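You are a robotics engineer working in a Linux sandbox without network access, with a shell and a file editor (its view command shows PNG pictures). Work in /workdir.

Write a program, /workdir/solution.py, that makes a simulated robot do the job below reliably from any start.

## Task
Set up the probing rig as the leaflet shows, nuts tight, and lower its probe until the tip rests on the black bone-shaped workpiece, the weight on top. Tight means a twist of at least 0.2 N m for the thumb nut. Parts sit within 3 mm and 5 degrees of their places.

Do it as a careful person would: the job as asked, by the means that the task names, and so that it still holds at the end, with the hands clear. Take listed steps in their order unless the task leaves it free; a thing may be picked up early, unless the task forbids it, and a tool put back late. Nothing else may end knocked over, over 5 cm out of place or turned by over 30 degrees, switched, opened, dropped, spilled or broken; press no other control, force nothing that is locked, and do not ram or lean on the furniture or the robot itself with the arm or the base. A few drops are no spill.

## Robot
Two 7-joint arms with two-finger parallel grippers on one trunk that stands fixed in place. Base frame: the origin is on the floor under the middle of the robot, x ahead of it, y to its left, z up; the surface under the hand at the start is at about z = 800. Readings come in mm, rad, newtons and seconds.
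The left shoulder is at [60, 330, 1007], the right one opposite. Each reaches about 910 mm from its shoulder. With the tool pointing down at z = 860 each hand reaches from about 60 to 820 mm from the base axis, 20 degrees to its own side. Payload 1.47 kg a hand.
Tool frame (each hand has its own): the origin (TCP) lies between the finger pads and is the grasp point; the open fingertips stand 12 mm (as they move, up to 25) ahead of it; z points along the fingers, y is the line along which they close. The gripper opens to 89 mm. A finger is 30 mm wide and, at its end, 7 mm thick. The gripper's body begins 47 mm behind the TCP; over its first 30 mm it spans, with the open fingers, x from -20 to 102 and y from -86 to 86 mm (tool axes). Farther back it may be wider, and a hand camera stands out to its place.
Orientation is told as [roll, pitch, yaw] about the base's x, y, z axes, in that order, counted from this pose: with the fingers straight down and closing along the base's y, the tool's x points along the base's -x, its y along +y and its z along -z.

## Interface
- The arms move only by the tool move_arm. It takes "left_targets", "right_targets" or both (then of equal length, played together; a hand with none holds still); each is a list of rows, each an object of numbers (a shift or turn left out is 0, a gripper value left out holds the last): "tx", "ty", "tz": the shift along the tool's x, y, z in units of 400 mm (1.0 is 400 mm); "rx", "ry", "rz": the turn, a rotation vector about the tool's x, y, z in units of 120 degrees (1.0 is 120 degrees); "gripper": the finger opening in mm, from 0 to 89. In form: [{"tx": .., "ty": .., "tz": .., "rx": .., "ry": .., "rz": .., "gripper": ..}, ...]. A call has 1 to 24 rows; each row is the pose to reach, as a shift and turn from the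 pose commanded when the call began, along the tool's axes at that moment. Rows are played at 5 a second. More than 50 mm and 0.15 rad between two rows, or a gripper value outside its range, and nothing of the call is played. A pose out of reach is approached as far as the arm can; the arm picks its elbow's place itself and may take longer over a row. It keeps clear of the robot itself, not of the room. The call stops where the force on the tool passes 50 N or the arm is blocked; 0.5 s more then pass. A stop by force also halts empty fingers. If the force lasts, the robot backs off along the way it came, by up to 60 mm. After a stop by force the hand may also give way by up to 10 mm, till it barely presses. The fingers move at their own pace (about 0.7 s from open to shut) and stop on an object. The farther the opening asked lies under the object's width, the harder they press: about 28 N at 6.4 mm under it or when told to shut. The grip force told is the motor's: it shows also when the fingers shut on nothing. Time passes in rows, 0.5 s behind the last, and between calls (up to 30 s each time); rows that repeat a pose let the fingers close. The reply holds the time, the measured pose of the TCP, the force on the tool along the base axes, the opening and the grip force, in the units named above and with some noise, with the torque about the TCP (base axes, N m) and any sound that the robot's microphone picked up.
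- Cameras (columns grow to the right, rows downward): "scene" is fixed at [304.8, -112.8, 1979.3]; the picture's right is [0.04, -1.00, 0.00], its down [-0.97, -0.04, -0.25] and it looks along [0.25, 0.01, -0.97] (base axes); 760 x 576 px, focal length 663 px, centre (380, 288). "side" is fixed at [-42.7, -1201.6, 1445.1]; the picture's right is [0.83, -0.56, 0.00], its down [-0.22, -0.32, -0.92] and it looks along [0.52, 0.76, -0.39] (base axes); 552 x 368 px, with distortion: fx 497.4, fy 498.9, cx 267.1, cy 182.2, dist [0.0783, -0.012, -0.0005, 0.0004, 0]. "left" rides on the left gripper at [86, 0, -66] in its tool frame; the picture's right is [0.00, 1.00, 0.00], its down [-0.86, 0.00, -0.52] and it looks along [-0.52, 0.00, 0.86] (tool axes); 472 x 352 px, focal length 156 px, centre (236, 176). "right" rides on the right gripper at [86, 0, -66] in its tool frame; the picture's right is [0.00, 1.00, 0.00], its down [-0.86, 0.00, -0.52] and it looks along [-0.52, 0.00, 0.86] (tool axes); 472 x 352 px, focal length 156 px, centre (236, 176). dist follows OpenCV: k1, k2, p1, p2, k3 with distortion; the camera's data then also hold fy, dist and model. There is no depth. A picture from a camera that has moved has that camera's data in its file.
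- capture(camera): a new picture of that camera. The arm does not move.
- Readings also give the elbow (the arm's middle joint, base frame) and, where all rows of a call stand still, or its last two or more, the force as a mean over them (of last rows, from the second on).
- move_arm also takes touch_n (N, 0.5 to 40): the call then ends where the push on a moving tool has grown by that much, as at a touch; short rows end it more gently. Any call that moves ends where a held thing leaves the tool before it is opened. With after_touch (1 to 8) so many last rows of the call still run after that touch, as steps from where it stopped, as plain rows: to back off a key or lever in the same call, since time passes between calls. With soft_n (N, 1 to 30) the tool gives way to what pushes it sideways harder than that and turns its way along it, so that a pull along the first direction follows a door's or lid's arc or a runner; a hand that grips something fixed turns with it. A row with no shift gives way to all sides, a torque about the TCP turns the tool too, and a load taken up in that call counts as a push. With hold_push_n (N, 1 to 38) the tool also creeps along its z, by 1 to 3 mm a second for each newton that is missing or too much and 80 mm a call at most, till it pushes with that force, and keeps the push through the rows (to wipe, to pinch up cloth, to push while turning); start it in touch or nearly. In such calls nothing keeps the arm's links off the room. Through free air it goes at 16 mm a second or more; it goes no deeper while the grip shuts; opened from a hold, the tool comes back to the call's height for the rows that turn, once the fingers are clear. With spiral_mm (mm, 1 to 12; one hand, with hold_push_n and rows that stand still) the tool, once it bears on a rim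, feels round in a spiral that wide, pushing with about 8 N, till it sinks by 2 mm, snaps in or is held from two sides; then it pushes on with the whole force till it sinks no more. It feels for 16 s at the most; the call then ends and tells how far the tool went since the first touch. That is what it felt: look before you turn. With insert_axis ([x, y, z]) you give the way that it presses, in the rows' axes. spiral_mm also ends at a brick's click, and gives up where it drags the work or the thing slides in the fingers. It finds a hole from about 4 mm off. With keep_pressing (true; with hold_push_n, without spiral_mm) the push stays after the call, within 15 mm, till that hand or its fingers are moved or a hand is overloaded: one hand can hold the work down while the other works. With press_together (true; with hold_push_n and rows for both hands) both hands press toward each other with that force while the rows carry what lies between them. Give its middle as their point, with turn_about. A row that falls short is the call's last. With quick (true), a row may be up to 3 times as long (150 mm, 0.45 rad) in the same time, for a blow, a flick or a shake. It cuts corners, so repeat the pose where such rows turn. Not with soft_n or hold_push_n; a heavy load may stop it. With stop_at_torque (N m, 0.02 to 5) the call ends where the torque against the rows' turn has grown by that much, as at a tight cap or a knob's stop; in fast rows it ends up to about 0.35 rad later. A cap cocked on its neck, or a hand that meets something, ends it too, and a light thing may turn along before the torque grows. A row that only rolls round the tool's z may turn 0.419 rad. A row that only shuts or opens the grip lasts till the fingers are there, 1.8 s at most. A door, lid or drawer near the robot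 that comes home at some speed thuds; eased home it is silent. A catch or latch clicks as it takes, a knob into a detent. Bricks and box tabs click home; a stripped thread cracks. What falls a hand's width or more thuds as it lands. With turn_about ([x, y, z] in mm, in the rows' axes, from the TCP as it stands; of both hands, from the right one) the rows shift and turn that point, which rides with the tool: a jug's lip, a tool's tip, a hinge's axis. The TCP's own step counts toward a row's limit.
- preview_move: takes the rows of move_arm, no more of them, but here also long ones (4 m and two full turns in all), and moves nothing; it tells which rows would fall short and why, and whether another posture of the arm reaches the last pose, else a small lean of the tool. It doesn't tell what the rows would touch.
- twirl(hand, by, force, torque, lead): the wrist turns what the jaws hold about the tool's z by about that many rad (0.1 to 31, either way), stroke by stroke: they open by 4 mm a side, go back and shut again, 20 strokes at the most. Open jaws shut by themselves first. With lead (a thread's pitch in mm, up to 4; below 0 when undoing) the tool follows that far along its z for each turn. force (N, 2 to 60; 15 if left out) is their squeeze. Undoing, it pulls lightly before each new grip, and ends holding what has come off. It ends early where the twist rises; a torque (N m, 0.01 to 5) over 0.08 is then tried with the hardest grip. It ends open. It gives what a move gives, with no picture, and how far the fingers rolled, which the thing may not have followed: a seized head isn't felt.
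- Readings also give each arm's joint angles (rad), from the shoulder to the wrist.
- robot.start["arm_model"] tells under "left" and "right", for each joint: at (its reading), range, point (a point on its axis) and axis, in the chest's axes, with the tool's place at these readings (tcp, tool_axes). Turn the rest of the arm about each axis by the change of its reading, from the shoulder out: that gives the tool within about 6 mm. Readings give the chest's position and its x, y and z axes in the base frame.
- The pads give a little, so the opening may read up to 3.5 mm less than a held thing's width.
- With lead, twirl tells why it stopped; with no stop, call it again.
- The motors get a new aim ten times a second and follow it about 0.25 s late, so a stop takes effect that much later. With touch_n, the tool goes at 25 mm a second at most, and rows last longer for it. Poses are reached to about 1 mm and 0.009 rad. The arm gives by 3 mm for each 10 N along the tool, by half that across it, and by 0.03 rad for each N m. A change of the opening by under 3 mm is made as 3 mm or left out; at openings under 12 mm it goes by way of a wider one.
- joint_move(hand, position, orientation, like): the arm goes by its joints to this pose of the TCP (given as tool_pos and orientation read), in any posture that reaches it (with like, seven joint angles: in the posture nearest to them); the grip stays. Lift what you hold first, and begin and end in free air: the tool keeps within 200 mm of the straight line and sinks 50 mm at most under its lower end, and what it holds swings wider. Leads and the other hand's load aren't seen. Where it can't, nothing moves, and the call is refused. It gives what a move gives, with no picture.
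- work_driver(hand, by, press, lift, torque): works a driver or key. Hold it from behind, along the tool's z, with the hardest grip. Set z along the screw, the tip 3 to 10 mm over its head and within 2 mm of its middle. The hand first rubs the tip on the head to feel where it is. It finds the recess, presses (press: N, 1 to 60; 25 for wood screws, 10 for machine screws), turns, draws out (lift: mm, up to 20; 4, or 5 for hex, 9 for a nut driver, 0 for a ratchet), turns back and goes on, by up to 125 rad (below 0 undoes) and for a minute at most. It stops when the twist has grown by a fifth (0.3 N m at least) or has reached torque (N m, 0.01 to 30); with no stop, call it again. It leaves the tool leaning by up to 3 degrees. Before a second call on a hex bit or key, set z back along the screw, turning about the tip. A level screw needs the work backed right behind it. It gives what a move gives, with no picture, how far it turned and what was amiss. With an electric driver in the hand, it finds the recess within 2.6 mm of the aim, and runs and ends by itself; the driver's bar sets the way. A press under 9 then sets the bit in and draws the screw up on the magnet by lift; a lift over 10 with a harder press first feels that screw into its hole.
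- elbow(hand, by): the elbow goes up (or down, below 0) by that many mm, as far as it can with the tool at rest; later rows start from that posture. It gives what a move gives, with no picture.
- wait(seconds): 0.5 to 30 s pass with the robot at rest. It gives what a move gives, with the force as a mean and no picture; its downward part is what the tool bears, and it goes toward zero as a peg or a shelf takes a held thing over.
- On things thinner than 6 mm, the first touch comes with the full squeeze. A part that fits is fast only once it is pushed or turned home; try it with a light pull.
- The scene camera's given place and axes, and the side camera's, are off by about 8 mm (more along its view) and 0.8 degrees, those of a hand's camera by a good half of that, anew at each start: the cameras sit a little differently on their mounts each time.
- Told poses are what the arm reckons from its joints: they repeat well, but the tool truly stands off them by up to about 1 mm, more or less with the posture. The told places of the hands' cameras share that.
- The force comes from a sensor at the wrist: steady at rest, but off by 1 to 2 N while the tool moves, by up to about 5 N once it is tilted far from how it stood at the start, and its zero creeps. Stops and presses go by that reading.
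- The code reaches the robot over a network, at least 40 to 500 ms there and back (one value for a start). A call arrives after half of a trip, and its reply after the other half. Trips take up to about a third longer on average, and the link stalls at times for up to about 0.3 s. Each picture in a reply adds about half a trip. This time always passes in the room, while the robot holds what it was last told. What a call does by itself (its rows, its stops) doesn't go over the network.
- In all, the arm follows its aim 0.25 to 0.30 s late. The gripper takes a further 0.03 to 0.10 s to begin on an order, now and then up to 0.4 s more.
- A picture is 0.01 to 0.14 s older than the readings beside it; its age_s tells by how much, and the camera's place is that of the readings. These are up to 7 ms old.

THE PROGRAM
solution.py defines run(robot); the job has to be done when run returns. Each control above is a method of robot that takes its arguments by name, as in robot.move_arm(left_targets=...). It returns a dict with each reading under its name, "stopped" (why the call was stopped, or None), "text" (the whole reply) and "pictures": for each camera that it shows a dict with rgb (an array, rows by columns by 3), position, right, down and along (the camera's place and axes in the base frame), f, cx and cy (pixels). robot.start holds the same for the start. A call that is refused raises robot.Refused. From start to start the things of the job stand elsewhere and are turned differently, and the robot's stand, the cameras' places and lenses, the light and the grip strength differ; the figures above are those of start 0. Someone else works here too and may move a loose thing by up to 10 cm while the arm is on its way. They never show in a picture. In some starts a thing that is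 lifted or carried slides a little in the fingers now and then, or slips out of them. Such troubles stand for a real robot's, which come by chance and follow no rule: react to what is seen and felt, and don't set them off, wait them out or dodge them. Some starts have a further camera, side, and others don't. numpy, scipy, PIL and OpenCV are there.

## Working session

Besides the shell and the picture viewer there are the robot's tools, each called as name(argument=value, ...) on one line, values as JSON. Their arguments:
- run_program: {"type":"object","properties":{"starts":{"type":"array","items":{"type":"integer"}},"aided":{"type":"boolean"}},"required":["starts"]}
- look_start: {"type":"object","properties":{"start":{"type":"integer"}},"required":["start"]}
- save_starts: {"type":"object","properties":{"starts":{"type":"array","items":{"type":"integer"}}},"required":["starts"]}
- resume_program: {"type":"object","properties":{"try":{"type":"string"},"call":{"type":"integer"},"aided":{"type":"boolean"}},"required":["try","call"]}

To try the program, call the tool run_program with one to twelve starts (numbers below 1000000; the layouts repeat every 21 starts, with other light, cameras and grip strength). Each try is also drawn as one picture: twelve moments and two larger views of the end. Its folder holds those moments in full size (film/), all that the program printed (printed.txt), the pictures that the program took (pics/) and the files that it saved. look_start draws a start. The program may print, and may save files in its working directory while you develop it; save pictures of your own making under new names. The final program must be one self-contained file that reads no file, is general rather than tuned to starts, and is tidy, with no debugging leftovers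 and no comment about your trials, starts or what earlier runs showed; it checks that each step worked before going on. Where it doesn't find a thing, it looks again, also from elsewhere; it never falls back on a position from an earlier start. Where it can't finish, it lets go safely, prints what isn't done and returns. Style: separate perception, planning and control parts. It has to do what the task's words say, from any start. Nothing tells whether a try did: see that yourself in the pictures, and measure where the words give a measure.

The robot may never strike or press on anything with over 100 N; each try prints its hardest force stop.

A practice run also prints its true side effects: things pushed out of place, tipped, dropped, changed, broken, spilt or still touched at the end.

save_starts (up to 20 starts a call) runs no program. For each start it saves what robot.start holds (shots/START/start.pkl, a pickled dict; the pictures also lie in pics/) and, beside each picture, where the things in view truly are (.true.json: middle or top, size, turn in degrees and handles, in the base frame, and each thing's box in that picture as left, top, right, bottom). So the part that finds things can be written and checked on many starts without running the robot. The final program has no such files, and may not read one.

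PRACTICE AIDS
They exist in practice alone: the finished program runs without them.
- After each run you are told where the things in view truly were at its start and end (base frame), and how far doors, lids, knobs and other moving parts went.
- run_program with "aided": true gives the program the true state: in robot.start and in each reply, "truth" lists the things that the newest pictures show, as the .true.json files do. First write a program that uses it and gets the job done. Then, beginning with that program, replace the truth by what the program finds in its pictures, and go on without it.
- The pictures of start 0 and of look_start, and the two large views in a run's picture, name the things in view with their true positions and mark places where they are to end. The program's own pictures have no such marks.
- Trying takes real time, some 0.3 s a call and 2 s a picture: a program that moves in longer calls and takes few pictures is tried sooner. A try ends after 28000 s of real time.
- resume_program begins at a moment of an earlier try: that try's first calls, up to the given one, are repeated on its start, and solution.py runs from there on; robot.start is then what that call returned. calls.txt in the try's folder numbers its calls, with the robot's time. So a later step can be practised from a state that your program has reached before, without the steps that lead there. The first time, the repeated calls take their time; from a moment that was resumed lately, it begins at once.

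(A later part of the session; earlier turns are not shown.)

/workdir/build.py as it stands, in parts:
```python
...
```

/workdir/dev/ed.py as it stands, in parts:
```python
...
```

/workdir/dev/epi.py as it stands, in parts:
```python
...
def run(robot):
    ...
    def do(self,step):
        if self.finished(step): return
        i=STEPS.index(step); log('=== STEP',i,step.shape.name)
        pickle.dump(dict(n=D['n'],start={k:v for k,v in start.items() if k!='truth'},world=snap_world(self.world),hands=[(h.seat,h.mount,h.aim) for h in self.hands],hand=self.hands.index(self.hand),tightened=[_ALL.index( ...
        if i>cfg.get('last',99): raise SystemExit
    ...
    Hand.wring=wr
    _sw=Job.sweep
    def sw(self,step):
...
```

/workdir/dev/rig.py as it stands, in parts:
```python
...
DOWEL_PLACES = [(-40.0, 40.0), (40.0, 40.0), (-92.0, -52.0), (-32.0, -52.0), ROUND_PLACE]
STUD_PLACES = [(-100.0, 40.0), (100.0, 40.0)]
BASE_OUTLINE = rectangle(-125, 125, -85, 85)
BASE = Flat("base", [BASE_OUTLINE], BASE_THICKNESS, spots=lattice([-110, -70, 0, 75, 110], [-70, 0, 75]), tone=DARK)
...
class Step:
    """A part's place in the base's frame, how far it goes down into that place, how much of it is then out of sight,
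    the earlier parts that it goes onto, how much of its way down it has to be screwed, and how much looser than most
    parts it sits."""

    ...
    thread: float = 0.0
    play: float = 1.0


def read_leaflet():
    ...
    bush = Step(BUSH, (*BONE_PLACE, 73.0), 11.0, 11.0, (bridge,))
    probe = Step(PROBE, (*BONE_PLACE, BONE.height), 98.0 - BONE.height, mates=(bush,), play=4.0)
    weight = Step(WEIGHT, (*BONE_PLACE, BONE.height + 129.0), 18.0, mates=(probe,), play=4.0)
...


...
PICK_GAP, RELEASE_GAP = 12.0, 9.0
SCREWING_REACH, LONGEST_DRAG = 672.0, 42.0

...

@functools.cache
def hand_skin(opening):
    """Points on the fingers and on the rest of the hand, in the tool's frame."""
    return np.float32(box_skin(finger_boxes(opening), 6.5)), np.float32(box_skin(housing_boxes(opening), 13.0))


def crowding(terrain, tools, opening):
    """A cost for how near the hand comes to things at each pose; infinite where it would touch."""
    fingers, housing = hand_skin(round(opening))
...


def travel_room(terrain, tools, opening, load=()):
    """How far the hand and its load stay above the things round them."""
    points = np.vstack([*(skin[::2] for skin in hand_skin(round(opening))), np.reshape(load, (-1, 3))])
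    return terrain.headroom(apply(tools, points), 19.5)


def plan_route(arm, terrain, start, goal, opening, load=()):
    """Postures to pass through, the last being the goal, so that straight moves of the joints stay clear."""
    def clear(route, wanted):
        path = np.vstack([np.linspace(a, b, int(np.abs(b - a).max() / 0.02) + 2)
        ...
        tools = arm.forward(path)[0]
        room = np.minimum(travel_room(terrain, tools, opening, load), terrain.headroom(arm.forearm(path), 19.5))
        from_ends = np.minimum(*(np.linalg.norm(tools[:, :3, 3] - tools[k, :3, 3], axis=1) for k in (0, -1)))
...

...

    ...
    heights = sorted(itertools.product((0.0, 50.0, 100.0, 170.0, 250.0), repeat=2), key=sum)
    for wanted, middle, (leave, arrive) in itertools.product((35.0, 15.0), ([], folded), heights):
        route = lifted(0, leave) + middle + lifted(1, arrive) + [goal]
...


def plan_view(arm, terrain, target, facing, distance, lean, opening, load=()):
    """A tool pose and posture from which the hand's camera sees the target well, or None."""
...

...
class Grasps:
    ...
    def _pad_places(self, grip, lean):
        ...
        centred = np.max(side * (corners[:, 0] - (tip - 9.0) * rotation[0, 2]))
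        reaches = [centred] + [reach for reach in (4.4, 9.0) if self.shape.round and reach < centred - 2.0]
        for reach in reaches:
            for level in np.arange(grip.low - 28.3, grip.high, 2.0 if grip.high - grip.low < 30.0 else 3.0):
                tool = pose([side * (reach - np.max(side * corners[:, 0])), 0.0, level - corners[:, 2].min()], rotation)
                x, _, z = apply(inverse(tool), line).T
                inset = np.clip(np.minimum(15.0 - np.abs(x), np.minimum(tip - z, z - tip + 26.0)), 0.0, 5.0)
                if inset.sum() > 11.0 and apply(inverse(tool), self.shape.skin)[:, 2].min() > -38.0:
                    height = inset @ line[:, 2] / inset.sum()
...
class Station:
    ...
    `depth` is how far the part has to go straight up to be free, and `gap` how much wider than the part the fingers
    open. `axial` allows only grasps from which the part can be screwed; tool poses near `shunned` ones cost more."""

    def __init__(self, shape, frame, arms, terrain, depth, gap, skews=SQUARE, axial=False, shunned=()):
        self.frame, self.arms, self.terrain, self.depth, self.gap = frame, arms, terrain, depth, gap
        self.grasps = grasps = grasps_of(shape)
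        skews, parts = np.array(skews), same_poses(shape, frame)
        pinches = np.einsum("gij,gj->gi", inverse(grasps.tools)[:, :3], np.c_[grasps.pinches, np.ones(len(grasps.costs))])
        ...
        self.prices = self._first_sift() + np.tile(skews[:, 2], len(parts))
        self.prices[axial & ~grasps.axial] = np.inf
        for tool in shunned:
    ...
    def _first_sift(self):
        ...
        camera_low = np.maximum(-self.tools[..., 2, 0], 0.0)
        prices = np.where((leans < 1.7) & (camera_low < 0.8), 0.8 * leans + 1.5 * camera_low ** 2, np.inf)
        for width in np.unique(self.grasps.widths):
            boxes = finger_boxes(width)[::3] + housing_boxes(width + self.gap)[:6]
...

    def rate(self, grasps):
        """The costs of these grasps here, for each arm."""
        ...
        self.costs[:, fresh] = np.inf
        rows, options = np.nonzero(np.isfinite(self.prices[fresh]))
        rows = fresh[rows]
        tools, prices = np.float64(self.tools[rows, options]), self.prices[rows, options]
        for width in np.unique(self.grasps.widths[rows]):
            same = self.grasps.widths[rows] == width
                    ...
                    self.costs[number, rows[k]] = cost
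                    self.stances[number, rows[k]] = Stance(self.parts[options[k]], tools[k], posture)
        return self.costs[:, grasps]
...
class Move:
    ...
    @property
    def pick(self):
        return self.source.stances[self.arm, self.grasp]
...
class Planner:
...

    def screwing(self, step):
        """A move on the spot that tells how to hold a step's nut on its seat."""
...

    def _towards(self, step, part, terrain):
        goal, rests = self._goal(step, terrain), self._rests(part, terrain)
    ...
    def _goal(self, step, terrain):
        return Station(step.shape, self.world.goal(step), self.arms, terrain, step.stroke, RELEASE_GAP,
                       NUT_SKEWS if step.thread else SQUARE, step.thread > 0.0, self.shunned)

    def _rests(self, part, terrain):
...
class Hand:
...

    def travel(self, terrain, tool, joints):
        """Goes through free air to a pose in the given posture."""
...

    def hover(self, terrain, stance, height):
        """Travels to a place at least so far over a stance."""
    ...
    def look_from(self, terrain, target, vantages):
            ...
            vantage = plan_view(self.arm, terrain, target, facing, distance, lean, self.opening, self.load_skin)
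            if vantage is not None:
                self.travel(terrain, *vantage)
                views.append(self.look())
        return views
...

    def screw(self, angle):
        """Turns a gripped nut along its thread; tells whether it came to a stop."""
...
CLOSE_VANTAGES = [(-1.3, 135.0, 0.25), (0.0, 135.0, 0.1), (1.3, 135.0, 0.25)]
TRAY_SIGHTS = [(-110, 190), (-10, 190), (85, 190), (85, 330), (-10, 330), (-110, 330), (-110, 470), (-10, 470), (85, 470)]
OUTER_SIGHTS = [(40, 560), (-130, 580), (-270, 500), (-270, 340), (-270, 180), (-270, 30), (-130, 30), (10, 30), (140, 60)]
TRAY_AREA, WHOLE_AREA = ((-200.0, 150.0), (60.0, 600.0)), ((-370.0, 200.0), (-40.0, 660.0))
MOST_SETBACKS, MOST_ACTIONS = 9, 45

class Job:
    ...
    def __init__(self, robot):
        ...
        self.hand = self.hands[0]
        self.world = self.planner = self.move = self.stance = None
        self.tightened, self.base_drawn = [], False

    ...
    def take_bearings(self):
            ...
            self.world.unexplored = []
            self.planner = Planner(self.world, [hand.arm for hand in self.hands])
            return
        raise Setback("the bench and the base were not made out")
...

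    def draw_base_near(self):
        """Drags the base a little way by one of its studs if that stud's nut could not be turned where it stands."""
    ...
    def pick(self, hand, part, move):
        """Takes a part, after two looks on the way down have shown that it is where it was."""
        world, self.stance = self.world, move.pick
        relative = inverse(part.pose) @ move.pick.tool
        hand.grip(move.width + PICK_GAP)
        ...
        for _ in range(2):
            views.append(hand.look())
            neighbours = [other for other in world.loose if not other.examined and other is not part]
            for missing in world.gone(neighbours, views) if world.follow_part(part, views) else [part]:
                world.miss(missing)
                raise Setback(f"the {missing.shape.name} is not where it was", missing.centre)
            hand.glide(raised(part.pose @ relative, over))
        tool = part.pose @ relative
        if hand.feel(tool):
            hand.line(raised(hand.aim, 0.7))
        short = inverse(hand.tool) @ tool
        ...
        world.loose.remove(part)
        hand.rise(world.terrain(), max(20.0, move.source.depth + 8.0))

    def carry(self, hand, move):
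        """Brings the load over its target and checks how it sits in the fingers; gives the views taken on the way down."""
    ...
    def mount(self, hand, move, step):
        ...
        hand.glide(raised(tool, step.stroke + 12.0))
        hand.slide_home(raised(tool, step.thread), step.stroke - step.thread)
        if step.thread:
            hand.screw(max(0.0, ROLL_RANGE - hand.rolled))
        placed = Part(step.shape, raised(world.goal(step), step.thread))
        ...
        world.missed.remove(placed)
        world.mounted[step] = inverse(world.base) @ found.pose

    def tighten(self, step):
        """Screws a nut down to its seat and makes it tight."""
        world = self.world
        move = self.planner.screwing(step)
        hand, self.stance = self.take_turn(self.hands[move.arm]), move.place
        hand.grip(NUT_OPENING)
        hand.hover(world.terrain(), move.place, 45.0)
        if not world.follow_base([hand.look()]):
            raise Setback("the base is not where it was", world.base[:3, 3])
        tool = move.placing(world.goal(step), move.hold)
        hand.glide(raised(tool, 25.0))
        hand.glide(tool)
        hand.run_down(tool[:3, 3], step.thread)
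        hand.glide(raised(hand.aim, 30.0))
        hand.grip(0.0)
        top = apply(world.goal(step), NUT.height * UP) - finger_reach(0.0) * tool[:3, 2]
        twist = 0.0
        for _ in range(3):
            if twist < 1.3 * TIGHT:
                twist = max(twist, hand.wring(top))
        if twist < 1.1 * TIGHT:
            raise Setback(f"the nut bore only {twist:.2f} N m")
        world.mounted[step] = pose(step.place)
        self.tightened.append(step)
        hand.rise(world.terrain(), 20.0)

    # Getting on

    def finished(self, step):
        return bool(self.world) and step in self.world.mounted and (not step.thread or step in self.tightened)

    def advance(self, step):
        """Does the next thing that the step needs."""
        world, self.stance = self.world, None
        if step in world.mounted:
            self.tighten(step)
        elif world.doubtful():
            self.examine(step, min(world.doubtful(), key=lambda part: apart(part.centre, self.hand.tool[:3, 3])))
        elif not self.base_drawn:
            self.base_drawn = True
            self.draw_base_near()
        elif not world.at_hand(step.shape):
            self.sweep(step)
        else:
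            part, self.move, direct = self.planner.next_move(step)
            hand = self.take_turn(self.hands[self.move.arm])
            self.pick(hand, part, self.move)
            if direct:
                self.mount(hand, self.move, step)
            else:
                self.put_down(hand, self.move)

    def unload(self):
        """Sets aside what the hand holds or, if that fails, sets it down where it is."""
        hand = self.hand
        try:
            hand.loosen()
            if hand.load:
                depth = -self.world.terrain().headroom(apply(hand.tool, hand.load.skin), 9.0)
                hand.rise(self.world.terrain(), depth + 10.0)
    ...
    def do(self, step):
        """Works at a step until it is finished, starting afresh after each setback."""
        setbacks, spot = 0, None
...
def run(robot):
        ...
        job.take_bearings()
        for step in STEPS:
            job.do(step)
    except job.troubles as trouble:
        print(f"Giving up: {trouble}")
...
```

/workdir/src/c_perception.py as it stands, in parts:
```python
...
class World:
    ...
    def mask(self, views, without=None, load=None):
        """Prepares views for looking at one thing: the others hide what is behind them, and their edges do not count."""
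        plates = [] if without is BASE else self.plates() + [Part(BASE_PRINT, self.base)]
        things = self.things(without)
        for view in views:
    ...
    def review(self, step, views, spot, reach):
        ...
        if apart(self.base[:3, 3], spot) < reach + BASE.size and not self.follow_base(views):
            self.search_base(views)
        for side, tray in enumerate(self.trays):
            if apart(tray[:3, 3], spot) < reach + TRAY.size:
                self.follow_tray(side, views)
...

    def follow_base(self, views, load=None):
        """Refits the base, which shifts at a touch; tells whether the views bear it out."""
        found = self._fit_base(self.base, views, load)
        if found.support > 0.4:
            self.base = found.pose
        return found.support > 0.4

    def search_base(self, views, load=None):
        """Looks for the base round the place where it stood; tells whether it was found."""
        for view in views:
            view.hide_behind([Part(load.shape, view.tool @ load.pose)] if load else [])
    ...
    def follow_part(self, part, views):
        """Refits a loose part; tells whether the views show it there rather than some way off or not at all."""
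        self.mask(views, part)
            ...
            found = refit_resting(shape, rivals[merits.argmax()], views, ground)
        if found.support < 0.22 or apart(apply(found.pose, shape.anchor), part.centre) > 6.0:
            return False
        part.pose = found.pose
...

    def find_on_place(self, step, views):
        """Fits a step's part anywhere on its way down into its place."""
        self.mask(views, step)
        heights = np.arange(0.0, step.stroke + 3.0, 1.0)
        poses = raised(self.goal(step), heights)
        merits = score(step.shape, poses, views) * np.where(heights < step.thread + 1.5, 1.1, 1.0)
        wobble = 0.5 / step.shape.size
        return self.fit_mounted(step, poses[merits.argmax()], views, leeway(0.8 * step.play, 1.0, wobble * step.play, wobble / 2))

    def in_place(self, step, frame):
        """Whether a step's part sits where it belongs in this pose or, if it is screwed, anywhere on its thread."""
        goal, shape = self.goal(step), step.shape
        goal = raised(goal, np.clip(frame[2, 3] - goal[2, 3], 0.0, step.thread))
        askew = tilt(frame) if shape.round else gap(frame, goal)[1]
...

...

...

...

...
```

```bash
cd /workdir && cp -r src src_old_3 && PYTHONPATH=dev python3 - <<'X'
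from ed import *
# ---- steps: sway
sub(B,'''    """A part's place in the base's frame, how far it goes down into that place, how much of it is then out of sight,
    the earlier parts that it goes onto, how much of its way down it has to be screwed, and how much looser than most
    parts it sits."""''','''    """A part's place in the base's frame, how far it goes down into that place, how much of it is then out of sight,
    the earlier parts that it goes onto, how much of its way down it has to be screwed, and whether it then sways
    about the middle of the guide bush."""''')
sub(B,'    play: float = 1.0\n','    sways: bool = False\n')
sub(B,'play=4.0','sways=True',2)
sub(B,'STUD_PLACES = [(-100.0, 40.0), (100.0, 40.0)]\n','STUD_PLACES, GUIDE_CENTRE = [(-100.0, 40.0), (100.0, 40.0)], (*BONE_PLACE, 85.0)\n')
# ---- world
sub(C,'''        plates = [] if without is BASE else self.plates() + [Part(BASE_PRINT, self.base)]
''','''        high = isinstance(without, Step) and without.place[2] + without.shape.height > 90.0
        plates = [] if high or without is BASE else self.plates() + [Part(BASE_PRINT, self.base)]
''')
cut(C,'    def follow_base(self','    def search_base','''    def follow_base(self, views, load=None):
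        """Refits the base, which shifts at a touch; tells whether the views bear it out as far as they show it."""
        found = self._fit_base(self.base, views, load)
        if found.seen < 350.0:
            return True
        if found.support > 0.4:
            self.base = found.pose
        return found.support > 0.4

''')
sub(C,'''        if found.support < 0.22 or apart(apply(found.pose, shape.anchor), part.centre) > 6.0:
''','''        if found.support < (0.22 if apart(apply(found.pose, shape.anchor), part.centre) < 6.0 else self.SURE):
''')
sub(C,'''"""Refits a loose part; tells whether the views show it there rather than some way off or not at all."""''','''"""Refits a loose part; tells whether the views show it where it was or close by."""''')
cut(C,'    def find_on_place(self','    def goal(self','''    def find_on_place(self, step, views):
        """Fits a step's part anywhere on its way down into its place and, if it sways, at any lean."""
        self.mask(views, step)
        goal, heights = self.goal(step), np.arange(0.0, step.stroke + 3.0, 1.0)
        poses, priors = raised(goal, heights), np.where(heights < step.thread + 1.5, 1.1, 1.0)
        if step.sways:
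            leans = np.sinh(np.arange(-22, 23) * 0.09) * 0.09
            moves = lattice([0.0], [0.0], [0.0, -6.0, -13.0], leans, leans, [0.0])
            moves = moves[(moves[:, 2] == 0.0) | (np.hypot(moves[:, 3], moves[:, 4]) > 0.12)]
            poses = np.vstack([poses, twisted(goal, moves, apply(self.base, GUIDE_CENTRE))])
            priors = np.r_[priors, 1.1 - 0.4 * np.hypot(moves[:, 3], moves[:, 4])]
        spread = leeway(1.5, 1.0, 0.02) if step.sways else leeway(0.8, 1.0, 0.5 / step.shape.size, 0.25 / step.shape.size)
        return self.fit_mounted(step, poses[np.argmax(score(step.shape, poses, views) * priors)], views, spread)

    def in_place(self, step, frame):
        """Whether a step's part sits where it belongs in this pose, anywhere on its thread or at any lean in its guide."""
        goal, shape = self.goal(step), step.shape
        if step.sways:
            real, planned = (apply(one, shape.anchor) - apply(self.base, GUIDE_CENTRE) for one in (frame, goal))
            lean = np.arccos(unit(real)[2])
            return lean < 0.4 and -3.0 - 13.0 * (lean > 0.12) < np.linalg.norm(real) - np.linalg.norm(planned) < 3.0
        goal = raised(goal, np.clip(frame[2, 3] - goal[2, 3], 0.0, step.thread))
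        askew = tilt(frame) if shape.round else gap(frame, goal)[1]
        return np.linalg.norm(apply(frame, shape.anchor) - apply(goal, shape.anchor)) < 2.7 and askew < 0.08

    def sway(self, step):
        """How far the middle of a mounted part stands aside from where it would if it stood upright."""
        return apart(apply(self.mounted[step], step.shape.anchor), apply(inverse(self.base), self.goal(step)[:3, 3]))

    def follow_swaying(self, views):
        """Refits the mounted parts that sway, as far as the views show them."""
        for step in [step for step in self.mounted if step.sways]:
            found = self.find_on_place(step, views)
            if found.support > self.PRESENT and found.seen > 200.0 and self.in_place(step, found.pose):
                self.mounted[step] = inverse(self.base) @ found.pose

    def follow_mates(self, step, views, load):
        """Refits the parts that a step's part goes onto."""
        for mate in step.mates:
            if mate not in STUDS:
                spread = leeway(0.7, 0.3, 0.01) if mate.sways else leeway(0.5, 0.3, 0.003, 0.005)
                found = self.fit_mounted(mate, self.base @ self.mounted[mate], views, spread, load)
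                self.mounted[mate] = inverse(self.base) @ found.pose

''')
sub(C,'''            self.search_base(views)
        for side, tray''','''            self.search_base(views)
        self.follow_swaying(views)
        for side, tray''')
# ---- routes
sub(D,'''def travel_room(terrain, tools, opening, load=()):''','''def travel_room(terrain, tools, opening, load=(), margin=19.5):''')
sub(D,'''    return terrain.headroom(apply(tools, points), 19.5)''','''    return terrain.headroom(apply(tools, points), margin)''')
sub(D,'''so that straight moves of the joints stay clear."""
    def clear(route, wanted):''','''so that straight moves of the joints stay clear, or None."""
    def clear(route, margin, wanted):''')
sub(D,'''travel_room(terrain, tools, opening, load), terrain.headroom(arm.forearm(path), 19.5))''','''travel_room(terrain, tools, opening, load, margin), terrain.headroom(arm.forearm(path), margin))''')
cut(D,'    for wanted, middle, (leave, arrive) in','def plan_view','''    rooms = (19.5, 35.0), (19.5, 15.0), (12.0, 15.0), (7.5, 10.0)
    for room, middle, (leave, arrive) in itertools.product(rooms, ([], folded), heights):
        route = lifted(0, leave) + middle + lifted(1, arrive) + [goal]
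        if clear(route, *room):
            return route
    return None


''')
cut(E,'    def travel(self','    def hover(self','''    def try_travel(self, terrain, tool, joints):
        """Goes through free air to a pose in the given posture; tells whether there was a way."""
        route = plan_route(self.arm, terrain, self.joints, joints, self.opening, self.load_skin)
        for posture in route or ():
            self.swing(posture, tool if posture is joints else None)
        return route is not None

    def travel(self, terrain, tool, joints):
        if not self.try_travel(terrain, tool, joints):
            raise Setback("there is no clear way for the arm")

''')
sub(E,'''            if vantage is not None:
                self.travel(terrain, *vantage)
                views''','''            if vantage is not None and self.try_travel(terrain, *vantage):
                views''')
# ---- pecking, truing
sub(E,'''    def screw(self, angle):''','''    def dab_home(self, target, stroke):
        """Lowers the load until it bottoms, trying again a little aside where it lands on a rim that must not be rubbed."""
        for aside in at_height(np.vstack([[0.0, 0.0], circle(1.3, count=6), circle(2.6, count=10)]), 0.0):
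            self.feel(shifted(raised(target, stroke + 4.0), aside))
            self.feel(shifted(raised(target, -3.5), aside), 3.0)
            short = self.tool[2, 3] - target[2, 3]
            if short < 3.5:
                return
            if short < stroke - 10.0:
                break
            self.line(raised(self.aim, 4.0))
        raise Setback(f"the {self.load.shape.name} did not go home")

    def true_up(self, lift):
        """Lets the pads set the round part between them upright, in one direction and then across it."""
        opening, start = self.opening, self.aim
        for angle in (0.0, -np.copysign(np.pi / 2, self.rolled)):
            if angle:
                self.roll(angle, start[:3, 3] - self.aim[:3, 3])
            self.grip(0.0)
            self.feel(raised(self.aim, 3.0 if angle else lift), 8.0)
            self.feel(raised(self.aim, -lift - 5.0), 2.0, 1.0)
            self.grip(opening)

    def screw(self, angle):''')
# ---- planner
sub(D,'SCREWING_REACH, LONGEST_DRAG = 672.0, 42.0','SCREWING_REACH, LONGEST_DRAG, WIDE_OPEN = 688.0, 46.0, 88.0')
cut(D,'    def screwing(self, step)','    def _towards','''    def from_above(self, step):
        """A move on the spot that tells how to hold a step's mounted part along its axis."""
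        seat = Station(step.shape, self.world.goal(step), self.arms, self.world.terrain(step), 0.0, 2 * RELEASE_GAP * step.sways
                       + RELEASE_GAP, NUT_SKEWS if step.thread else SQUARE, True, self.shunned)
        if (move := plan_move(seat, seat)) is None:
            raise Setback(f"there is no way to take the {step.shape.name} from above")
        return move

    def clearing(self, part):
        """A move that sets a part aside."""
        if (move := self._aside(part)) is None:
            raise Setback(f"there is no way to set the {part.shape.name} aside", part.centre)
        return move

    def drawing_near(self, allowance):
        """How to drag the base by a stud that is too far off for its nut to be turned, or None.

        Gives the arm's number, its stance with one open finger behind the stud, and the pull."""
        world, terrain = self.world, self.world.terrain()
        ways = [(number, foot, (arm.shoulder - foot) * [1.0, 1.0, 0.0])
                for foot in (world.goal(stud)[:3, 3] for stud in STUDS) for number, arm in enumerate(self.arms)]
        number, foot, way = max((min(pair, key=lambda one: np.linalg.norm(one[2])) for pair in (ways[:2], ways[2:])),
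                                key=lambda one: np.linalg.norm(one[2]))
        excess = np.linalg.norm(way) - SCREWING_REACH
        if excess < 0.0 or allowance < 8.0:
            return None
        turns, sides, skews, heights = lattice(np.arange(-0.75, 0.8, 0.15), [-1.0, 1.0], [0.0, 0.06, 0.12, 0.2],
                                               np.arange(62.0, 104.0, 8.0)).T
        directions = about("z", turns) @ unit(way)
        lengths = np.minimum((excess + 14.0) / np.cos(turns), allowance)
        rotations = (turn(np.cross(directions, UP) * -skews[:, None])
                     @ tool_rotation(np.arctan2(directions[:, 1], directions[:, 0]) + sides * np.pi / 2))
        slack = 7.0 + skews * (STUD_HEIGHT - heights)
        tools = pose(foot + np.outer(heights, UP) + directions * (WIDE_OPEN / 2 - STUD.radius - slack)[:, None], rotations)
        joints, awkward = self.arms[number].solve(tools)
        costs = (crowding(terrain, tools, WIDE_OPEN) + 0.3 * awkward + 3.0 * skews + 0.04 * heights + np.abs(turns)
                 + 0.3 * np.maximum(excess - lengths * np.cos(turns), 0.0))
        costs += self.arms[number].solve(raised(tools, STUD_HEIGHT + 25.0 - heights), joints)[1] * 0.3
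        rims = apply(world.base, at_height(walk(BASE_OUTLINE, 5.0)[0], 0.0)) + (directions * lengths[:, None])[:, None]
        for price, parts in ((0.5, [plate for plate in world.plates() if plate.shape is not BASE]), (0.15, world.loose)):
            beside = Terrain(0.0, [piece for part in parts for piece in part.pieces()])
            costs += price * np.sum(beside.height(rims, 3.0) > 0.0, 1)
        best = np.argmin(costs)
        if not np.isfinite(costs[best]):
            return None
        return number, Stance(world.base, tools[best], joints[best]), directions[best] * (lengths + slack)[best]

''')
sub(D,'''    def __init__(self, shape, frame, arms, terrain, depth, gap, skews=SQUARE, axial=False, shunned=()):
        self.frame''','''    def __init__(self, shape, frame, arms, terrain, depth, gap, skews=SQUARE, axial=False, shunned=()):
        self.frame''')
sub(D,'''        prices = np.where((leans < 1.7) & (camera_low < 0.8), 0.8 * leans + 1.5 * camera_low ** 2, np.inf)
''','''        prices = 0.8 * leans + 1.5 * camera_low ** 2 + 2.5 * np.maximum(leans - 0.9, 0.0) * (self.grasps.shape is PROBE)
        prices[(leans > 1.7) | (camera_low > 0.8)] = np.inf
''')
# ---- job
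sub(F,'TRAY_SIGHTS = [','SIDE_VANTAGES = [(-1.1, 150.0, 0.6), (0.0, 150.0, 0.6), (1.1, 150.0, 0.6)]\nTRAY_SIGHTS = [')
sub(F,'MOST_SETBACKS, MOST_ACTIONS = 9, 45','MOST_SETBACKS, MOST_ACTIONS, MOST_DRAGS = 9, 45, 3\n\n# How far the probe\'s head may stand aside: at first, after it was set upright once or twice, and with the weight on.\nSWAY_LIMITS = (2.5, 4.0, 4.7)')
sub(F,'''        self.world = self.planner = self.move = self.stance = None
        self.tightened, self.base_drawn = [], False''','''        self.world = self.planner = self.move = self.stance = self.base_home = None
        self.tightened, self.drags, self.truings = [], 0, 0''')
sub(F,'''            self.planner = Planner(self.world, [hand.arm for hand in self.hands])
''','''            self.planner, self.base_home = Planner(self.world, [hand.arm for hand in self.hands]), self.world.base[:3, 3]
''')
cut(F,'    def draw_base_near(self)','    def pick(self','''    def draw_base_near(self, step):
        """Drags the base a little way by a stud whose nut could not be turned where it stands; tells whether it did."""
        world = self.world
        if self.drags >= MOST_DRAGS or not any(mate in STUDS for mate in step.mates):
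            return False
        if (way := self.planner.drawing_near(LONGEST_DRAG - apart(world.base[:3, 3], self.base_home))) is None:
            return False
        self.drags += 1
        number, stance, pull = way
        hand = self.take_turn(self.hands[number])
        hand.grip(WIDE_OPEN)
        over = hand.lift_to_clear(stance.tool, world.base[2, 3] + STUD_HEIGHT)
        hand.hover(world.terrain(), stance, over)
        hand.glide(raised(stance.tool, over))
        hand.glide(stance.tool)
        hand.feel(shifted(stance.tool, pull), 35.0)
        hand.line(shifted(hand.tool, -8.0 * unit(pull)))
        world.base = shifted(world.base, (hand.tool[:3, 3] - stance.tool[:3, 3]) * [1.0, 1.0, 0.0])
        hand.glide(raised(hand.aim, over))
        self.recover(step, world.base[:3, 3])
        return True

''')
sub(F,'''        """Takes a part, after two looks on the way down have shown that it is where it was."""
        world, self.stance = self.world, move.pick
''','''        """Takes a part if two looks on the way down show that it is where it was; tells whether it did."""
        world, self.move, self.stance, planned = self.world, move, move.pick, part.centre
''')
sub(F,'''missing.centre)
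            hand.glide(raised(part.pose @ relative, over))''','''missing.centre)
            if apart(part.centre, planned) > 6.0:
                hand.rise(world.terrain())
                return False
            hand.glide(raised(part.pose @ relative, over))''')
sub(F,'''        hand.rise(world.terrain(), max(20.0, move.source.depth + 8.0))
''','''        hand.rise(world.terrain(), max(20.0, move.source.depth + 8.0))
        return True
''')
sub(F,'''        hand.slide_home(raised(tool, step.thread), step.stroke - step.thread)
''','''        (hand.dab_home if step.sways else hand.slide_home)(raised(tool, step.thread), step.stroke - step.thread)
''')
sub(F,'''        views.append(hand.look())
        world.follow_base(views)
        found = world.find_on_place(step, views)
''','''        views.append(hand.look())
        if step.sways:
            views += self.look_round(placed.centre, SIDE_VANTAGES)
        world.follow_base(views)
        found = world.find_on_place(step, views)
''')
sub(F,'''        world.mounted[step] = inverse(world.base) @ found.pose

''','''        world.mounted[step] = inverse(world.base) @ found.pose
        world.follow_swaying(views)

    def true_up(self, step):
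        """Sets a part that leans in its guide upright, after taking off what lies on it."""
        world = self.world
        for later in [other for other in world.mounted if step in other.mates]:
            world.loose.append(Part(later.shape, world.base @ world.mounted.pop(later), examined=True))
        if in_the_way := world.in_the_way(step):
            self.shift(in_the_way[0], self.planner.clearing(in_the_way[0]))
            return
        self.truings += 1
        move = self.planner.from_above(step)
        hand, self.stance = self.take_turn(self.hands[move.arm]), move.place
        hand.grip(WIDE_OPEN)
        over = hand.lift_to_clear(move.place.tool, world.goal(step)[2, 3] + step.shape.height)
        hand.hover(world.terrain(), move.place, over)
        world.follow_base([hand.look()])
        tool = move.placing(world.goal(step), move.hold)
        hand.glide(raised(tool, over))
        hand.glide(tool)
        hand.true_up(3.0 + 14.0 * (tilt(world.mounted[step]) > 0.12))
        hand.glide(raised(hand.aim, over))
        hand.rise(world.terrain())
        views = self.look_round(apply(world.goal(step), step.shape.anchor), SIDE_VANTAGES)
        world.follow_base(views)
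        world.follow_swaying(views)

''')
sub(F,'self.planner.screwing(step)','self.planner.from_above(step)')
cut(F,'    def finished(self, step)','    def unload(self)','''    def finished(self, step):
        if not self.world or step not in self.world.mounted:
            return False
        if step.shape is PROBE:
            laden = any(step in other.mates for other in self.world.mounted)
            return self.world.sway(step) < SWAY_LIMITS[-1 if laden else min(self.truings, 2)]
        return not step.thread or step in self.tightened

    def due(self):
        return next((step for step in STEPS if not self.finished(step)), None)

    def shift(self, part, move, step=None):
        """Takes a part to a rest or, if a step is given, to that step's place."""
        hand = self.take_turn(self.hands[move.arm])
        if self.pick(hand, part, move):
            self.mount(hand, move, step) if step else self.put_down(hand, move)

    def advance(self, step):
        """Does the next thing that the step needs."""
        world, self.stance = self.world, None
        if step in world.mounted:
            self.tighten(step) if step.thread else self.true_up(step)
        elif world.doubtful():
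            self.examine(step, min(world.doubtful(), key=lambda part: apart(part.centre, self.hand.tool[:3, 3])))
        elif not world.at_hand(step.shape):
            self.sweep(step)
        elif not self.draw_base_near(step):
            part, move, direct = self.planner.next_move(step)
            self.shift(part, move, step if direct else None)

''')
sub(F,'''        """Works at a step until it is finished, starting afresh after each setback."""''','''        """Works at a step for as long as it is due, starting afresh after each setback."""''')
sub(F,'''                if self.finished(step):
                    return
                self.advance''','''                if step is not self.due():
                    return
                self.advance''')
sub(F,'''        for step in STEPS:
            job.do(step)
''','''        for _ in range(len(STEPS) + 8):
            if step := job.due():
                job.do(step)
''')
X
sed -i 's/self.base_drawn=len(s\[.mounted.\])>2;/self.base_home=w.base[:3,3];/' dev/epi.py
python3 - <<'X'
s=open('/workdir/dev/epi.py').read()
s=s.replace("    _sw=Job.sweep","""    _fs=World.follow_swaying
    def fs(self,views):
        _fs(self,views)
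        if STEPS[15] in self.mounted:
            P=self.mounted[STEPS[15]]; T=[t for t in D['truth'] or [] if t['name']=='plunger probe']
            log(f"NOTE sway {self.sway(STEPS[15]):.1f} tilt {np.degrees(tilt(P)):.1f}/{T and T[0]['tilt']}")
    World.follow_swaying=fs
    _dn=Planner.drawing_near
    def dn(self,a):
        r=_dn(self,a)
        if r or a<45: log('NOTE drag',f'{a:.0f}',r and r[2].round(0),[round(min(apart(h.shoulder,self.world.goal(s)[:3,3]) for h in self.arms)) for s in STUDS])
        return r
    Planner.drawing_near=dn
    _sw=Job.sweep""")
s=s.replace("open(f'dbg/step{i:02d}.pkl','wb'))","open(f'dbg/step{i:02d}'+('b' if os.path.exists(f'dbg/step{i:02d}.pkl') else '')+'.pkl','wb'))")
open('/workdir/dev/epi.py','w').write(s)
X
python3 build.py && cd dev && python3 - <<'X'
from r1 import *
for run in ('020_start7','020_start2'):
  for i in (9,12):
    j=mkjob(run,i); t=time.time(); r=j.planner.drawing_near(46.); print(run,i,r and (r[0],r[1].tool[:3,3].round(0),r[1].tool[:3,2],r[1].joints,r[2]),time.time()-t)
for run in ('020_start0','020_start1','020_start2','020_start3','020_start7'):
    try: j=mkjob(run,15)
    except Exception as e: continue
    show(j,STEPS[15]); 
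    j=mkjob(run,16); m=j.planner.from_above(STEPS[15]); print(m.cost,m.arm,m.place.tool[:3,3],m.place.joints)
X
```

```text
020_start7 9 (0, array([695.,  26., 888.]), array([ 0.11, -0.05, -0.99]), array([ 0.45,  0.82,  0.  ,  1.09,  0.  ,  1.1 , -1.57]), array([-50.82,  24.37,   0.  ])) 0.14641737937927246
020_start7 12 (0, array([695.,  31., 912.]), array([ 0.16, -0.11, -0.98]), array([0.43, 0.72, 0.  , 1.23, 0.04, 1.  , 1.39]), array([-44.48,  30.26,   0.  ])) 0.10305285453796387
020_start2 9 (1, array([674., -62., 888.]), array([ 0.,  0., -1.]), array([0.41, 0.79, 0.  , 1.12, 0.  , 1.23, 1.41]), array([-29.91, -19.11,   0.  ])) 0.13710570335388184
020_start2 12 (1, array([671., -58., 920.]), array([ 0.,  0., -1.]), array([0.42, 0.77, 0.  , 1.06, 0.  , 1.31, 1.57]), array([-31.66, -14.09,   0.  ])) 0.10631823539733887
probe [ 663. -550.  821.] tilt 91 R cost 2.4 lean -31>60 True depth 0 0.7s
0.19966979769187382 1 [549.6  -98.29 968.37] [ 0.44  0.24  0.    1.74  0.    1.16 -0.07]
probe [534. -84. 827.] tilt 97 R cost 5.2 lean -31>90 True depth 12 0.2s
0.20584070708566807 0 [599.27  64.56 968.37] [ 0.46  0.45 -0.    1.43 -0.    1.26 -0.12]
probe [ 372. -544.  821.] tilt 90 R cost 2.9 lean -30>60 True depth 0 1.3s
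0.19552156987483768 1 [603.38 -19.81 968.37] [ 0.52  0.55  0.    1.28  0.    1.31 -0.03]
probe [ 609. -217.  920.] tilt 0 R cost 0.2 lean 0>0 True depth 42 0.5s
0.19199750502811339 0 [543.64  51.9  968.37] [ 0.52  0.29 -0.    1.66 -0.    1.18 -0.  ]
```

```bash
cd /workdir && python3 lg.py 020_start4 | tail -4 | cut -c1-600; grep -n "REVIEW\|FOUND" runs/020_start4/log.txt | tail -4 | cut -c1-300
```

```text
 11 bridg@528 [R0.5]
 12 thumb@557 [L0.5] !571  the thumb nut slipped [t23 L1.2 23>0] 665: twist 0.26 678: twist 0.27
 13 thumb@679 679: sweep !836  there is no way to take the thumb nut !856  there is no way to take the thumb nut !874  there is no way to take the thumb nut !892  there is no way to take the thumb nut !910  there is no way to take the thumb nut !928  there is no way to take the thumb nut !946  there is no way to take the thumb nut !964  there is no way to take the thumb nut !982  there is no way to take the thumb nut !1000  there is no way to take the thumb nut
[1001 1869s c288] END
908:[946 1700s c202] REVIEW [ 270. -415.  815.] 150.0 5 views; new: lacking []
924:[964 1746s c222] REVIEW [ 270. -415.  815.] 150.0 5 views; new: lacking []
940:[982 1793s c243] REVIEW [ 270. -415.  815.] 150.0 5 views; new: lacking []
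956:[1000 1843s c266] REVIEW [ 270. -415.  815.] 150.0 5 views; new: lacking []
```

```bash
cd /workdir/dev && cat > r3.py <<'X'
from r1 import *
j=mkjob('020_start4',13); v=lv('020_start4',999); j.world=v.world; j.planner=Planner(j.world,[h.arm for h in j.hands])
p=j.world.at_hand(NUT)[0]; print(p.centre,np.degrees(tilt(p.pose)),p.pose[:3,2],p.support, j.hands[1].arm.shoulder)
pl=j.planner; terrain=j.world.terrain(p)
for src in pl._sources(p,terrain):
    g=np.arange(len(src.grasps.costs)); c=src.rate(g); print('depth',src.depth,'finite floor',np.isfinite(src.floor).sum(),'rated',np.isfinite(c).sum(1),len(g))
    print(sorted(set(np.degrees(np.arccos(-src.grasps.tools[np.isfinite(c).any(0),2,2])).round())))
rests=pl._rests(p,terrain)
for lying in (False,True):
  for r in rests(lying)[:3]:
    c=r.rate(g); print(lying,r.frame[:3,3],sorted(set(np.degrees(np.arccos(-r.grasps.tools[np.isfinite(c).any(0),2,2])).round().tolist())))
X
python3 r3.py; python3 dv.py 020_start4 f 990 998
```

```text
[ 270.03 -415.08  813.52] 90.48451888179805 [-0.93  0.37 -0.01] 0.5559918070135083 [  59.93 -329.91 1007.  ]
depth 85.0 finite floor 0 rated [0 0] 1988
[]
depth 85.0 finite floor 0 rated [0 0] 1988
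[]
False [317.52 -59.75 800.  ] [0.0, 5.0, 10.0, 15.0, 20.0, 25.0, 30.0, 35.0, 40.0, 45.0, 50.0, 55.0, 60.0, 65.0]
False [ 347.8  -179.68  800.  ] [0.0, 5.0, 10.0, 15.0, 20.0, 25.0, 30.0, 35.0, 40.0, 45.0, 50.0, 55.0, 60.0, 65.0]
False [ 483.31 -404.37  800.  ] [0.0, 5.0, 10.0, 15.0, 20.0, 25.0, 30.0, 35.0, 40.0, 45.0, 50.0, 55.0, 60.0, 65.0]
True [309.52 -59.75 813.5 ] [25.0, 30.0, 35.0, 40.0, 45.0, 50.0, 55.0, 60.0, 65.0, 70.0, 75.0, 80.0, 85.0, 90.0, 95.0, 100.0, 105.0, 110.0, 115.0, 120.0, 125.0, 130.0, 135.0, 140.0, 145.0, 150.0, 155.0]
True [310.6  -63.75 813.5 ] [25.0, 30.0, 35.0, 40.0, 45.0, 50.0, 55.0, 60.0, 65.0, 70.0, 75.0, 80.0, 85.0, 90.0, 95.0, 100.0, 105.0, 110.0, 115.0, 120.0, 125.0, 130.0, 135.0, 140.0, 145.0, 150.0, 155.0]
True [313.52 -66.68 813.5 ] [25.0, 30.0, 35.0, 40.0, 45.0, 50.0, 55.0, 60.0, 65.0, 70.0, 75.0, 80.0, 85.0, 90.0, 95.0, 100.0, 105.0, 110.0, 115.0, 120.0, 125.0, 130.0, 135.0, 140.0, 145.0]
```

View /workdir/pics/a.png

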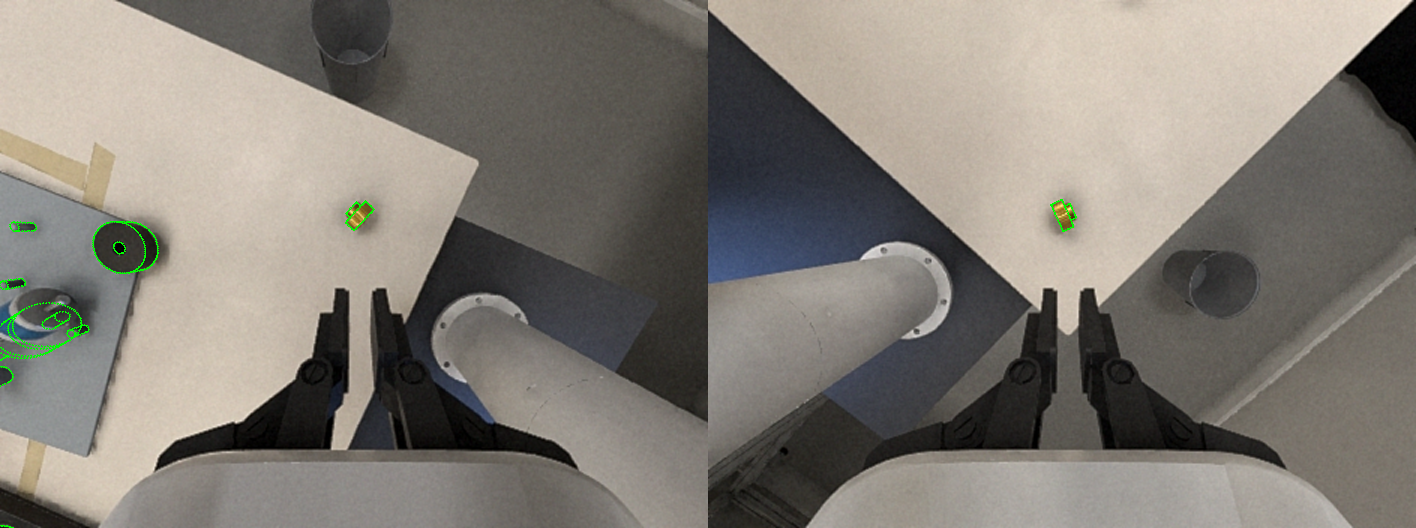

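```bash
cd /workdir/dev && sed -i 's/j.world=v.world;/j.world=v.world; j.world.unexplored=[];/' r3.py && python3 r3.py | head -4; cat >> r3.py <<'X'
goal=pl._goal(STEPS[13],terrain); c=goal.rate(g); print('goal',np.isfinite(c).sum(1), c.min())
src=next(pl._sources(p,terrain))
for lying in (False,True):
  for r in rests(lying)[:6]:
    m=plan_move(src,r); m2=plan_move(r,goal); print(lying,r.frame[:3,3],m and m.cost,m2 and m2.cost)
X
python3 r3.py | tail -10
```

```text
[ 270.03 -415.08  813.52] 90.48451888179805 [-0.93  0.37 -0.01] 0.5559918070135083 [  59.93 -329.91 1007.  ]
depth 0.0 finite floor 840 rated [  0 277] 1988
[np.float64(90.0), np.float64(95.0), np.float64(100.0), np.float64(105.0), np.float64(110.0), np.float64(115.0), np.float64(120.0), np.float64(125.0), np.float64(130.0), np.float64(135.0), np.float64(140.0), np.float64(145.0), np.float64(150.0), np.float64(155.0)]
depth 0.0 finite floor 907 rated [ 24 437] 1988
goal [5 0] 0.004438631359468317
False [ 348.32 -404.68  800.  ] None None
False [317.52 -59.75 800.  ] None 0.46334677810355424
False [ 317.8  -179.75  800.  ] None 0.46308732948693637
True [ 340.32 -404.68  813.5 ] 1.7659274238939666 None
True [ 341.39 -408.68  813.5 ] 1.5677005342868178 None
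True [ 344.32 -411.61  813.5 ] 1.4883105561661378 None
True [ 348.32 -412.68  813.5 ] 1.3289616267713804 None
True [ 352.32 -411.61  813.5 ] 1.1993732182356347 None
True [ 355.24 -408.68  813.5 ] 1.1460455000188063 None
```

```bash
cd /workdir/dev && cat >> r3.py <<'X'
print('---')
st=rests(False)
for r in rests(True)[:12]:
    print(r.frame[:3,3], [ (m:=plan_move(r,s)) and round(m.cost,1) for s in st])
show(j,STEPS[13])
X
python3 r3.py 2>&1 | sed -n '/---/,$p' | tail -20
```

```text
[ 344.32 -411.61  813.5 ] [None, None, None]
[ 348.32 -412.68  813.5 ] [None, None, None]
[ 352.32 -411.61  813.5 ] [None, None, None]
[ 355.24 -408.68  813.5 ] [None, None, None]
[ 356.32 -404.68  813.5 ] [None, None, None]
[ 355.24 -400.68  813.5 ] [None, None, None]
[ 352.32 -397.75  813.5 ] [None, None, None]
[ 348.32 -396.68  813.5 ] [None, None, None]
[ 344.32 -397.75  813.5 ] [None, None, None]
[ 341.39 -400.68  813.5 ] [None, None, None]
Traceback (most recent call last):
  File "/workdir/dev/r3.py", line 21, in <module>
    show(j,STEPS[13])
    ~~~~^^^^^^^^^^^^^
  File "/workdir/dev/r1.py", line 6, in show
    t=time.time(); part,m,direct=j.planner.next_move(step); L=lambda T:np.degrees(np.arccos(-T[2,2]))*np.sign(T[2,0]+1e-3)
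                                 ~~~~~~~~~~~~~~~~~~~^^^^^^
  File "/workdir/dev/rig.py", line 1753, in next_move
    raise Setback(f"there is no way to take the {step.shape.name}", parts[0].centre)
rig.Setback: there is no way to take the thumb nut
```

```bash
cd /workdir && PYTHONPATH=dev python3 - <<'X'
from ed import *
sub(D,'''        reaches = [centred] + [reach for reach in (4.4, 9.0) if self.shape.round and reach < centred - 2.0]
        for reach in reaches:
            for level in np.arange(grip.low - 28.3, grip.high, 2.0 if grip.high - grip.low < 30.0 else 3.0):
''','''        reaches = [centred] + [reach for reach in {4.4, min(9.0, grip.width / 2 - 1.6), grip.width / 2 - 1.6}
                               if self.shape.round and reach < centred - 1.0]
        step = 2.0 if grip.high - grip.low < 30.0 else 3.0
        lowest = 1.7 if abs(lean) < np.pi / 2 else self.shape.height - 1.7 - np.ptp(corners[:, 2])
        for reach in reaches:
            for level in np.arange(grip.low - 30.0 + (lowest - grip.low) % step, grip.high, step):
''')
sub(D,'''`axial` allows only grasps from which the part can be screwed; tool poses near `shunned` ones cost more."""''','''Grasps that are not along the part's axis cost `off_axis` more, and so do tool poses near `shunned` ones."""''')
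sub(D,'skews=SQUARE, axial=False, shunned=()','skews=SQUARE, off_axis=0.0, shunned=()')
sub(D,'self.prices[axial & ~grasps.axial] = np.inf','self.prices[~grasps.axial] += off_axis')
sub(D,'NUT_SKEWS if step.thread else SQUARE, True, self.shunned)','NUT_SKEWS if step.thread else SQUARE, np.inf, self.shunned)')
sub(D,'''        return Station(step.shape, self.world.goal(step), self.arms, terrain, step.stroke, RELEASE_GAP,
                       NUT_SKEWS if step.thread else SQUARE, step.thread > 0.0, self.shunned)
''','''        return Station(step.shape, self.world.goal(step), self.arms, terrain, step.stroke, RELEASE_GAP,
                       off_axis=1.0 * (step.thread > 0.0), shunned=self.shunned)
''')
sub(F,'''        if step.thread:
            hand.screw''','''        if step.thread and move.source.grasps.axial[move.grasp]:
            hand.screw''')
X
python3 build.py && cd dev && cat > r4.py <<'X'
from r1 import *
import resource
L=lambda T:np.degrees(np.arccos(-T[2,2]))*np.sign(T[2,0]+1e-3)
def chain(j,step,part):
    w=j.world; w.loose=[p for p in w.loose if p.shape is not step.shape]+[part]; out=''; t=time.time()
    for k in range(5):
        try: p,m,direct=j.planner.next_move(step)
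        except Setback as e: return out+' FAIL %.0fs'%(time.time()-t)
        out+=f" {'LR'[m.arm]}{m.cost:.1f}:{L(m.pick.tool):.0f}>{L(m.place.tool):.0f}"
        if direct: return out+' %.0fs'%(time.time()-t)
        p.pose=m.target.frame
    return out+' LOOP'
if __name__=='__main__':
  for i,shape in ((13,NUT),(14,BUSH)):
    j=mkjob('020_start0',i)
    for spot in ([270,-415,800],[450,-300,800],[480,450,800]):
        for name,R in [('ud',about('x',np.pi))]+[(f'l{a}',about('z',np.radians(a))@about('y',np.pi/2)) for a in (0,90,160)]:
            P=resting_poses(shape,np.array([spot],float),R[None])[0]
            print(shape.name[:5],spot[:2],name,chain(j,STEPS[i],Part(shape,P,examined=True)))
  print([len(grasps_of(s).costs) for s in PART_SHAPES],resource.getrusage(0).ru_maxrss/1e3)
X
python3 r4.py
```

```text
thumb [270, -415] ud  FAIL 2s
thumb [270, -415] l0  R3.4:-10>80 0s
thumb [270, -415] l90  R3.7:15>90 0s
thumb [270, -415] l160  R4.5:15>90 0s
thumb [450, -300] ud  FAIL 2s
thumb [450, -300] l0  R3.0:-5>85 0s
thumb [450, -300] l90  R3.1:-5>85 0s
thumb [450, -300] l160  L3.2:-11>80 0s
thumb [480, 450] ud  FAIL 2s
thumb [480, 450] l0  L2.9:-10>80 0s
thumb [480, 450] l90  L3.0:-10>80 0s
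thumb [480, 450] l160  L3.1:-10>80 0s
guide [270, -415] ud  L4.1:60>-30 R2.2:0>90 4s
guide [270, -415] l0  R2.5:-11>80 0s
guide [270, -415] l90  R2.9:15>90 0s
guide [270, -415] l160  R3.8:15>90 0s
guide [450, -300] ud  L3.8:60>-30 R2.2:0>90 4s
guide [450, -300] l0  R2.2:0>90 0s
guide [450, -300] l90  R2.3:0>90 0s
guide [450, -300] l160  R2.5:-7>85 0s
guide [480, 450] ud  L4.0:60>-30 R2.3:0>90 4s
guide [480, 450] l0  L2.3:-5>85 0s
guide [480, 450] l90  L2.3:-5>85 0s
guide [480, 450] l160  L2.4:-5>85 0s
[2994, 910, 1953, 1428, 2365, 1639, 3190, 2640, 3856, 3174, 1496] 673.7
```

```bash
cd /workdir && PYTHONPATH=dev python3 - <<'X'
from ed import *
sub(D,'if inset.sum() > 11.0 and','if inset.sum() > (7.0 if abs(lean) > 1.9 else 11.0) and')
cut(D,'''        skews, parts = np.array(skews), same_poses(shape, frame)''','''    def rate(self''','''        skews, self.parts = np.array(skews), same_poses(shape, frame)
        pinches = np.einsum("gij,gj->gi", inverse(grasps.tools)[:, :3], np.c_[grasps.pinches, np.ones(len(grasps.costs))])
        spins = turn(np.c_[skews[:, :2], np.zeros(len(skews))])
        self.holds = np.float32(grasps.tools[:, None] @ pose(pinches[:, None] - np.einsum("sij,gj->gsi", spins, pinches), spins))
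        self.prices = np.float32(np.stack([self._first_sift(np.float32(part) @ self.holds, shunned) + skews[:, 2]
                                           for part in self.parts], 1))
        self.prices[~grasps.axial] += off_axis
        self.floor = self.prices.min((1, 2))
        self.costs = np.full((len(arms), len(grasps.costs)), np.nan)
        self.stances = {}

    def _first_sift(self, tools, shunned):
        """A price for the hand's lean, or infinity where one of its outermost corners would plainly hit something."""
        leans = np.arccos(np.clip(-tools[..., 2, 2], -1.0, 1.0))
        camera_low = np.maximum(-tools[..., 2, 0], 0.0)
        prices = 0.8 * leans + 1.5 * camera_low ** 2 + 2.5 * np.maximum(leans - 0.9, 0.0) * (self.grasps.shape is PROBE)
        prices[(leans > 1.7) | (camera_low > 0.8)] = np.inf
        for width in np.unique(self.grasps.widths):
            chosen = np.isfinite(prices) & (self.grasps.widths == width)[:, None]
            corners = apply(tools[chosen], hand_corners(width, self.gap))
            prices[chosen] += np.where(self.terrain.headroom(corners, 1.5) > 1.2, 0.0, np.inf)
        for tool in shunned:
            prices += 1.5 * ((np.linalg.norm(tools[..., :3, 3] - tool[:3, 3], axis=-1) < 15.0)
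                             & (np.sum(tools[..., :3, :3] * tool[:3, :3], (-1, -2)) > 2.8))
        return prices

''')
sub(D,'''        rows, options = np.nonzero(np.isfinite(self.prices[fresh]))
        rows = fresh[rows]
        tools, prices = np.float64(self.tools[rows, options]), self.prices[rows, options]
''','''        rows, parts, skews = np.nonzero(np.isfinite(self.prices[fresh]))
        rows = fresh[rows]
        tools, prices = self.parts[parts] @ self.holds[rows, skews], self.prices[rows, parts, skews]
''')
sub(D,'Stance(self.parts[options[k]], tools[k], posture)','Stance(self.parts[parts[k]], tools[k].copy(), posture.copy())')
sub(D,'def crowding(terrain','''@functools.cache
def hand_corners(width, gap):
    """The outermost corners of fingers that hold something this wide, and of the hand when they are opened from it."""
    boxes = finger_boxes(width)[::3] + housing_boxes(width + gap)[:6]
    return np.float32(np.vstack([lattice(x, y, z[1:]) for x, y, z in boxes]))


def crowding(terrain''')
X
python3 build.py && cd dev && python3 r4.py | grep "ud\|^\["
```

```text
thumb [270, -415] ud  L7.1:65>-25 R3.0:-5>85 4s
thumb [450, -300] ud  L7.1:65>-25 R3.0:-5>85 4s
thumb [480, 450] ud  L7.1:65>-25 L3.1:-10>80 4s
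guide [270, -415] ud  L4.1:60>-30 R2.2:0>90 4s
guide [450, -300] ud  L3.8:60>-30 R2.2:0>90 3s
guide [480, 450] ud  L4.0:60>-30 R2.3:0>90 4s
[2994, 910, 1963, 1428, 2365, 1639, 3252, 2724, 3856, 3268, 1496] 219.94
```

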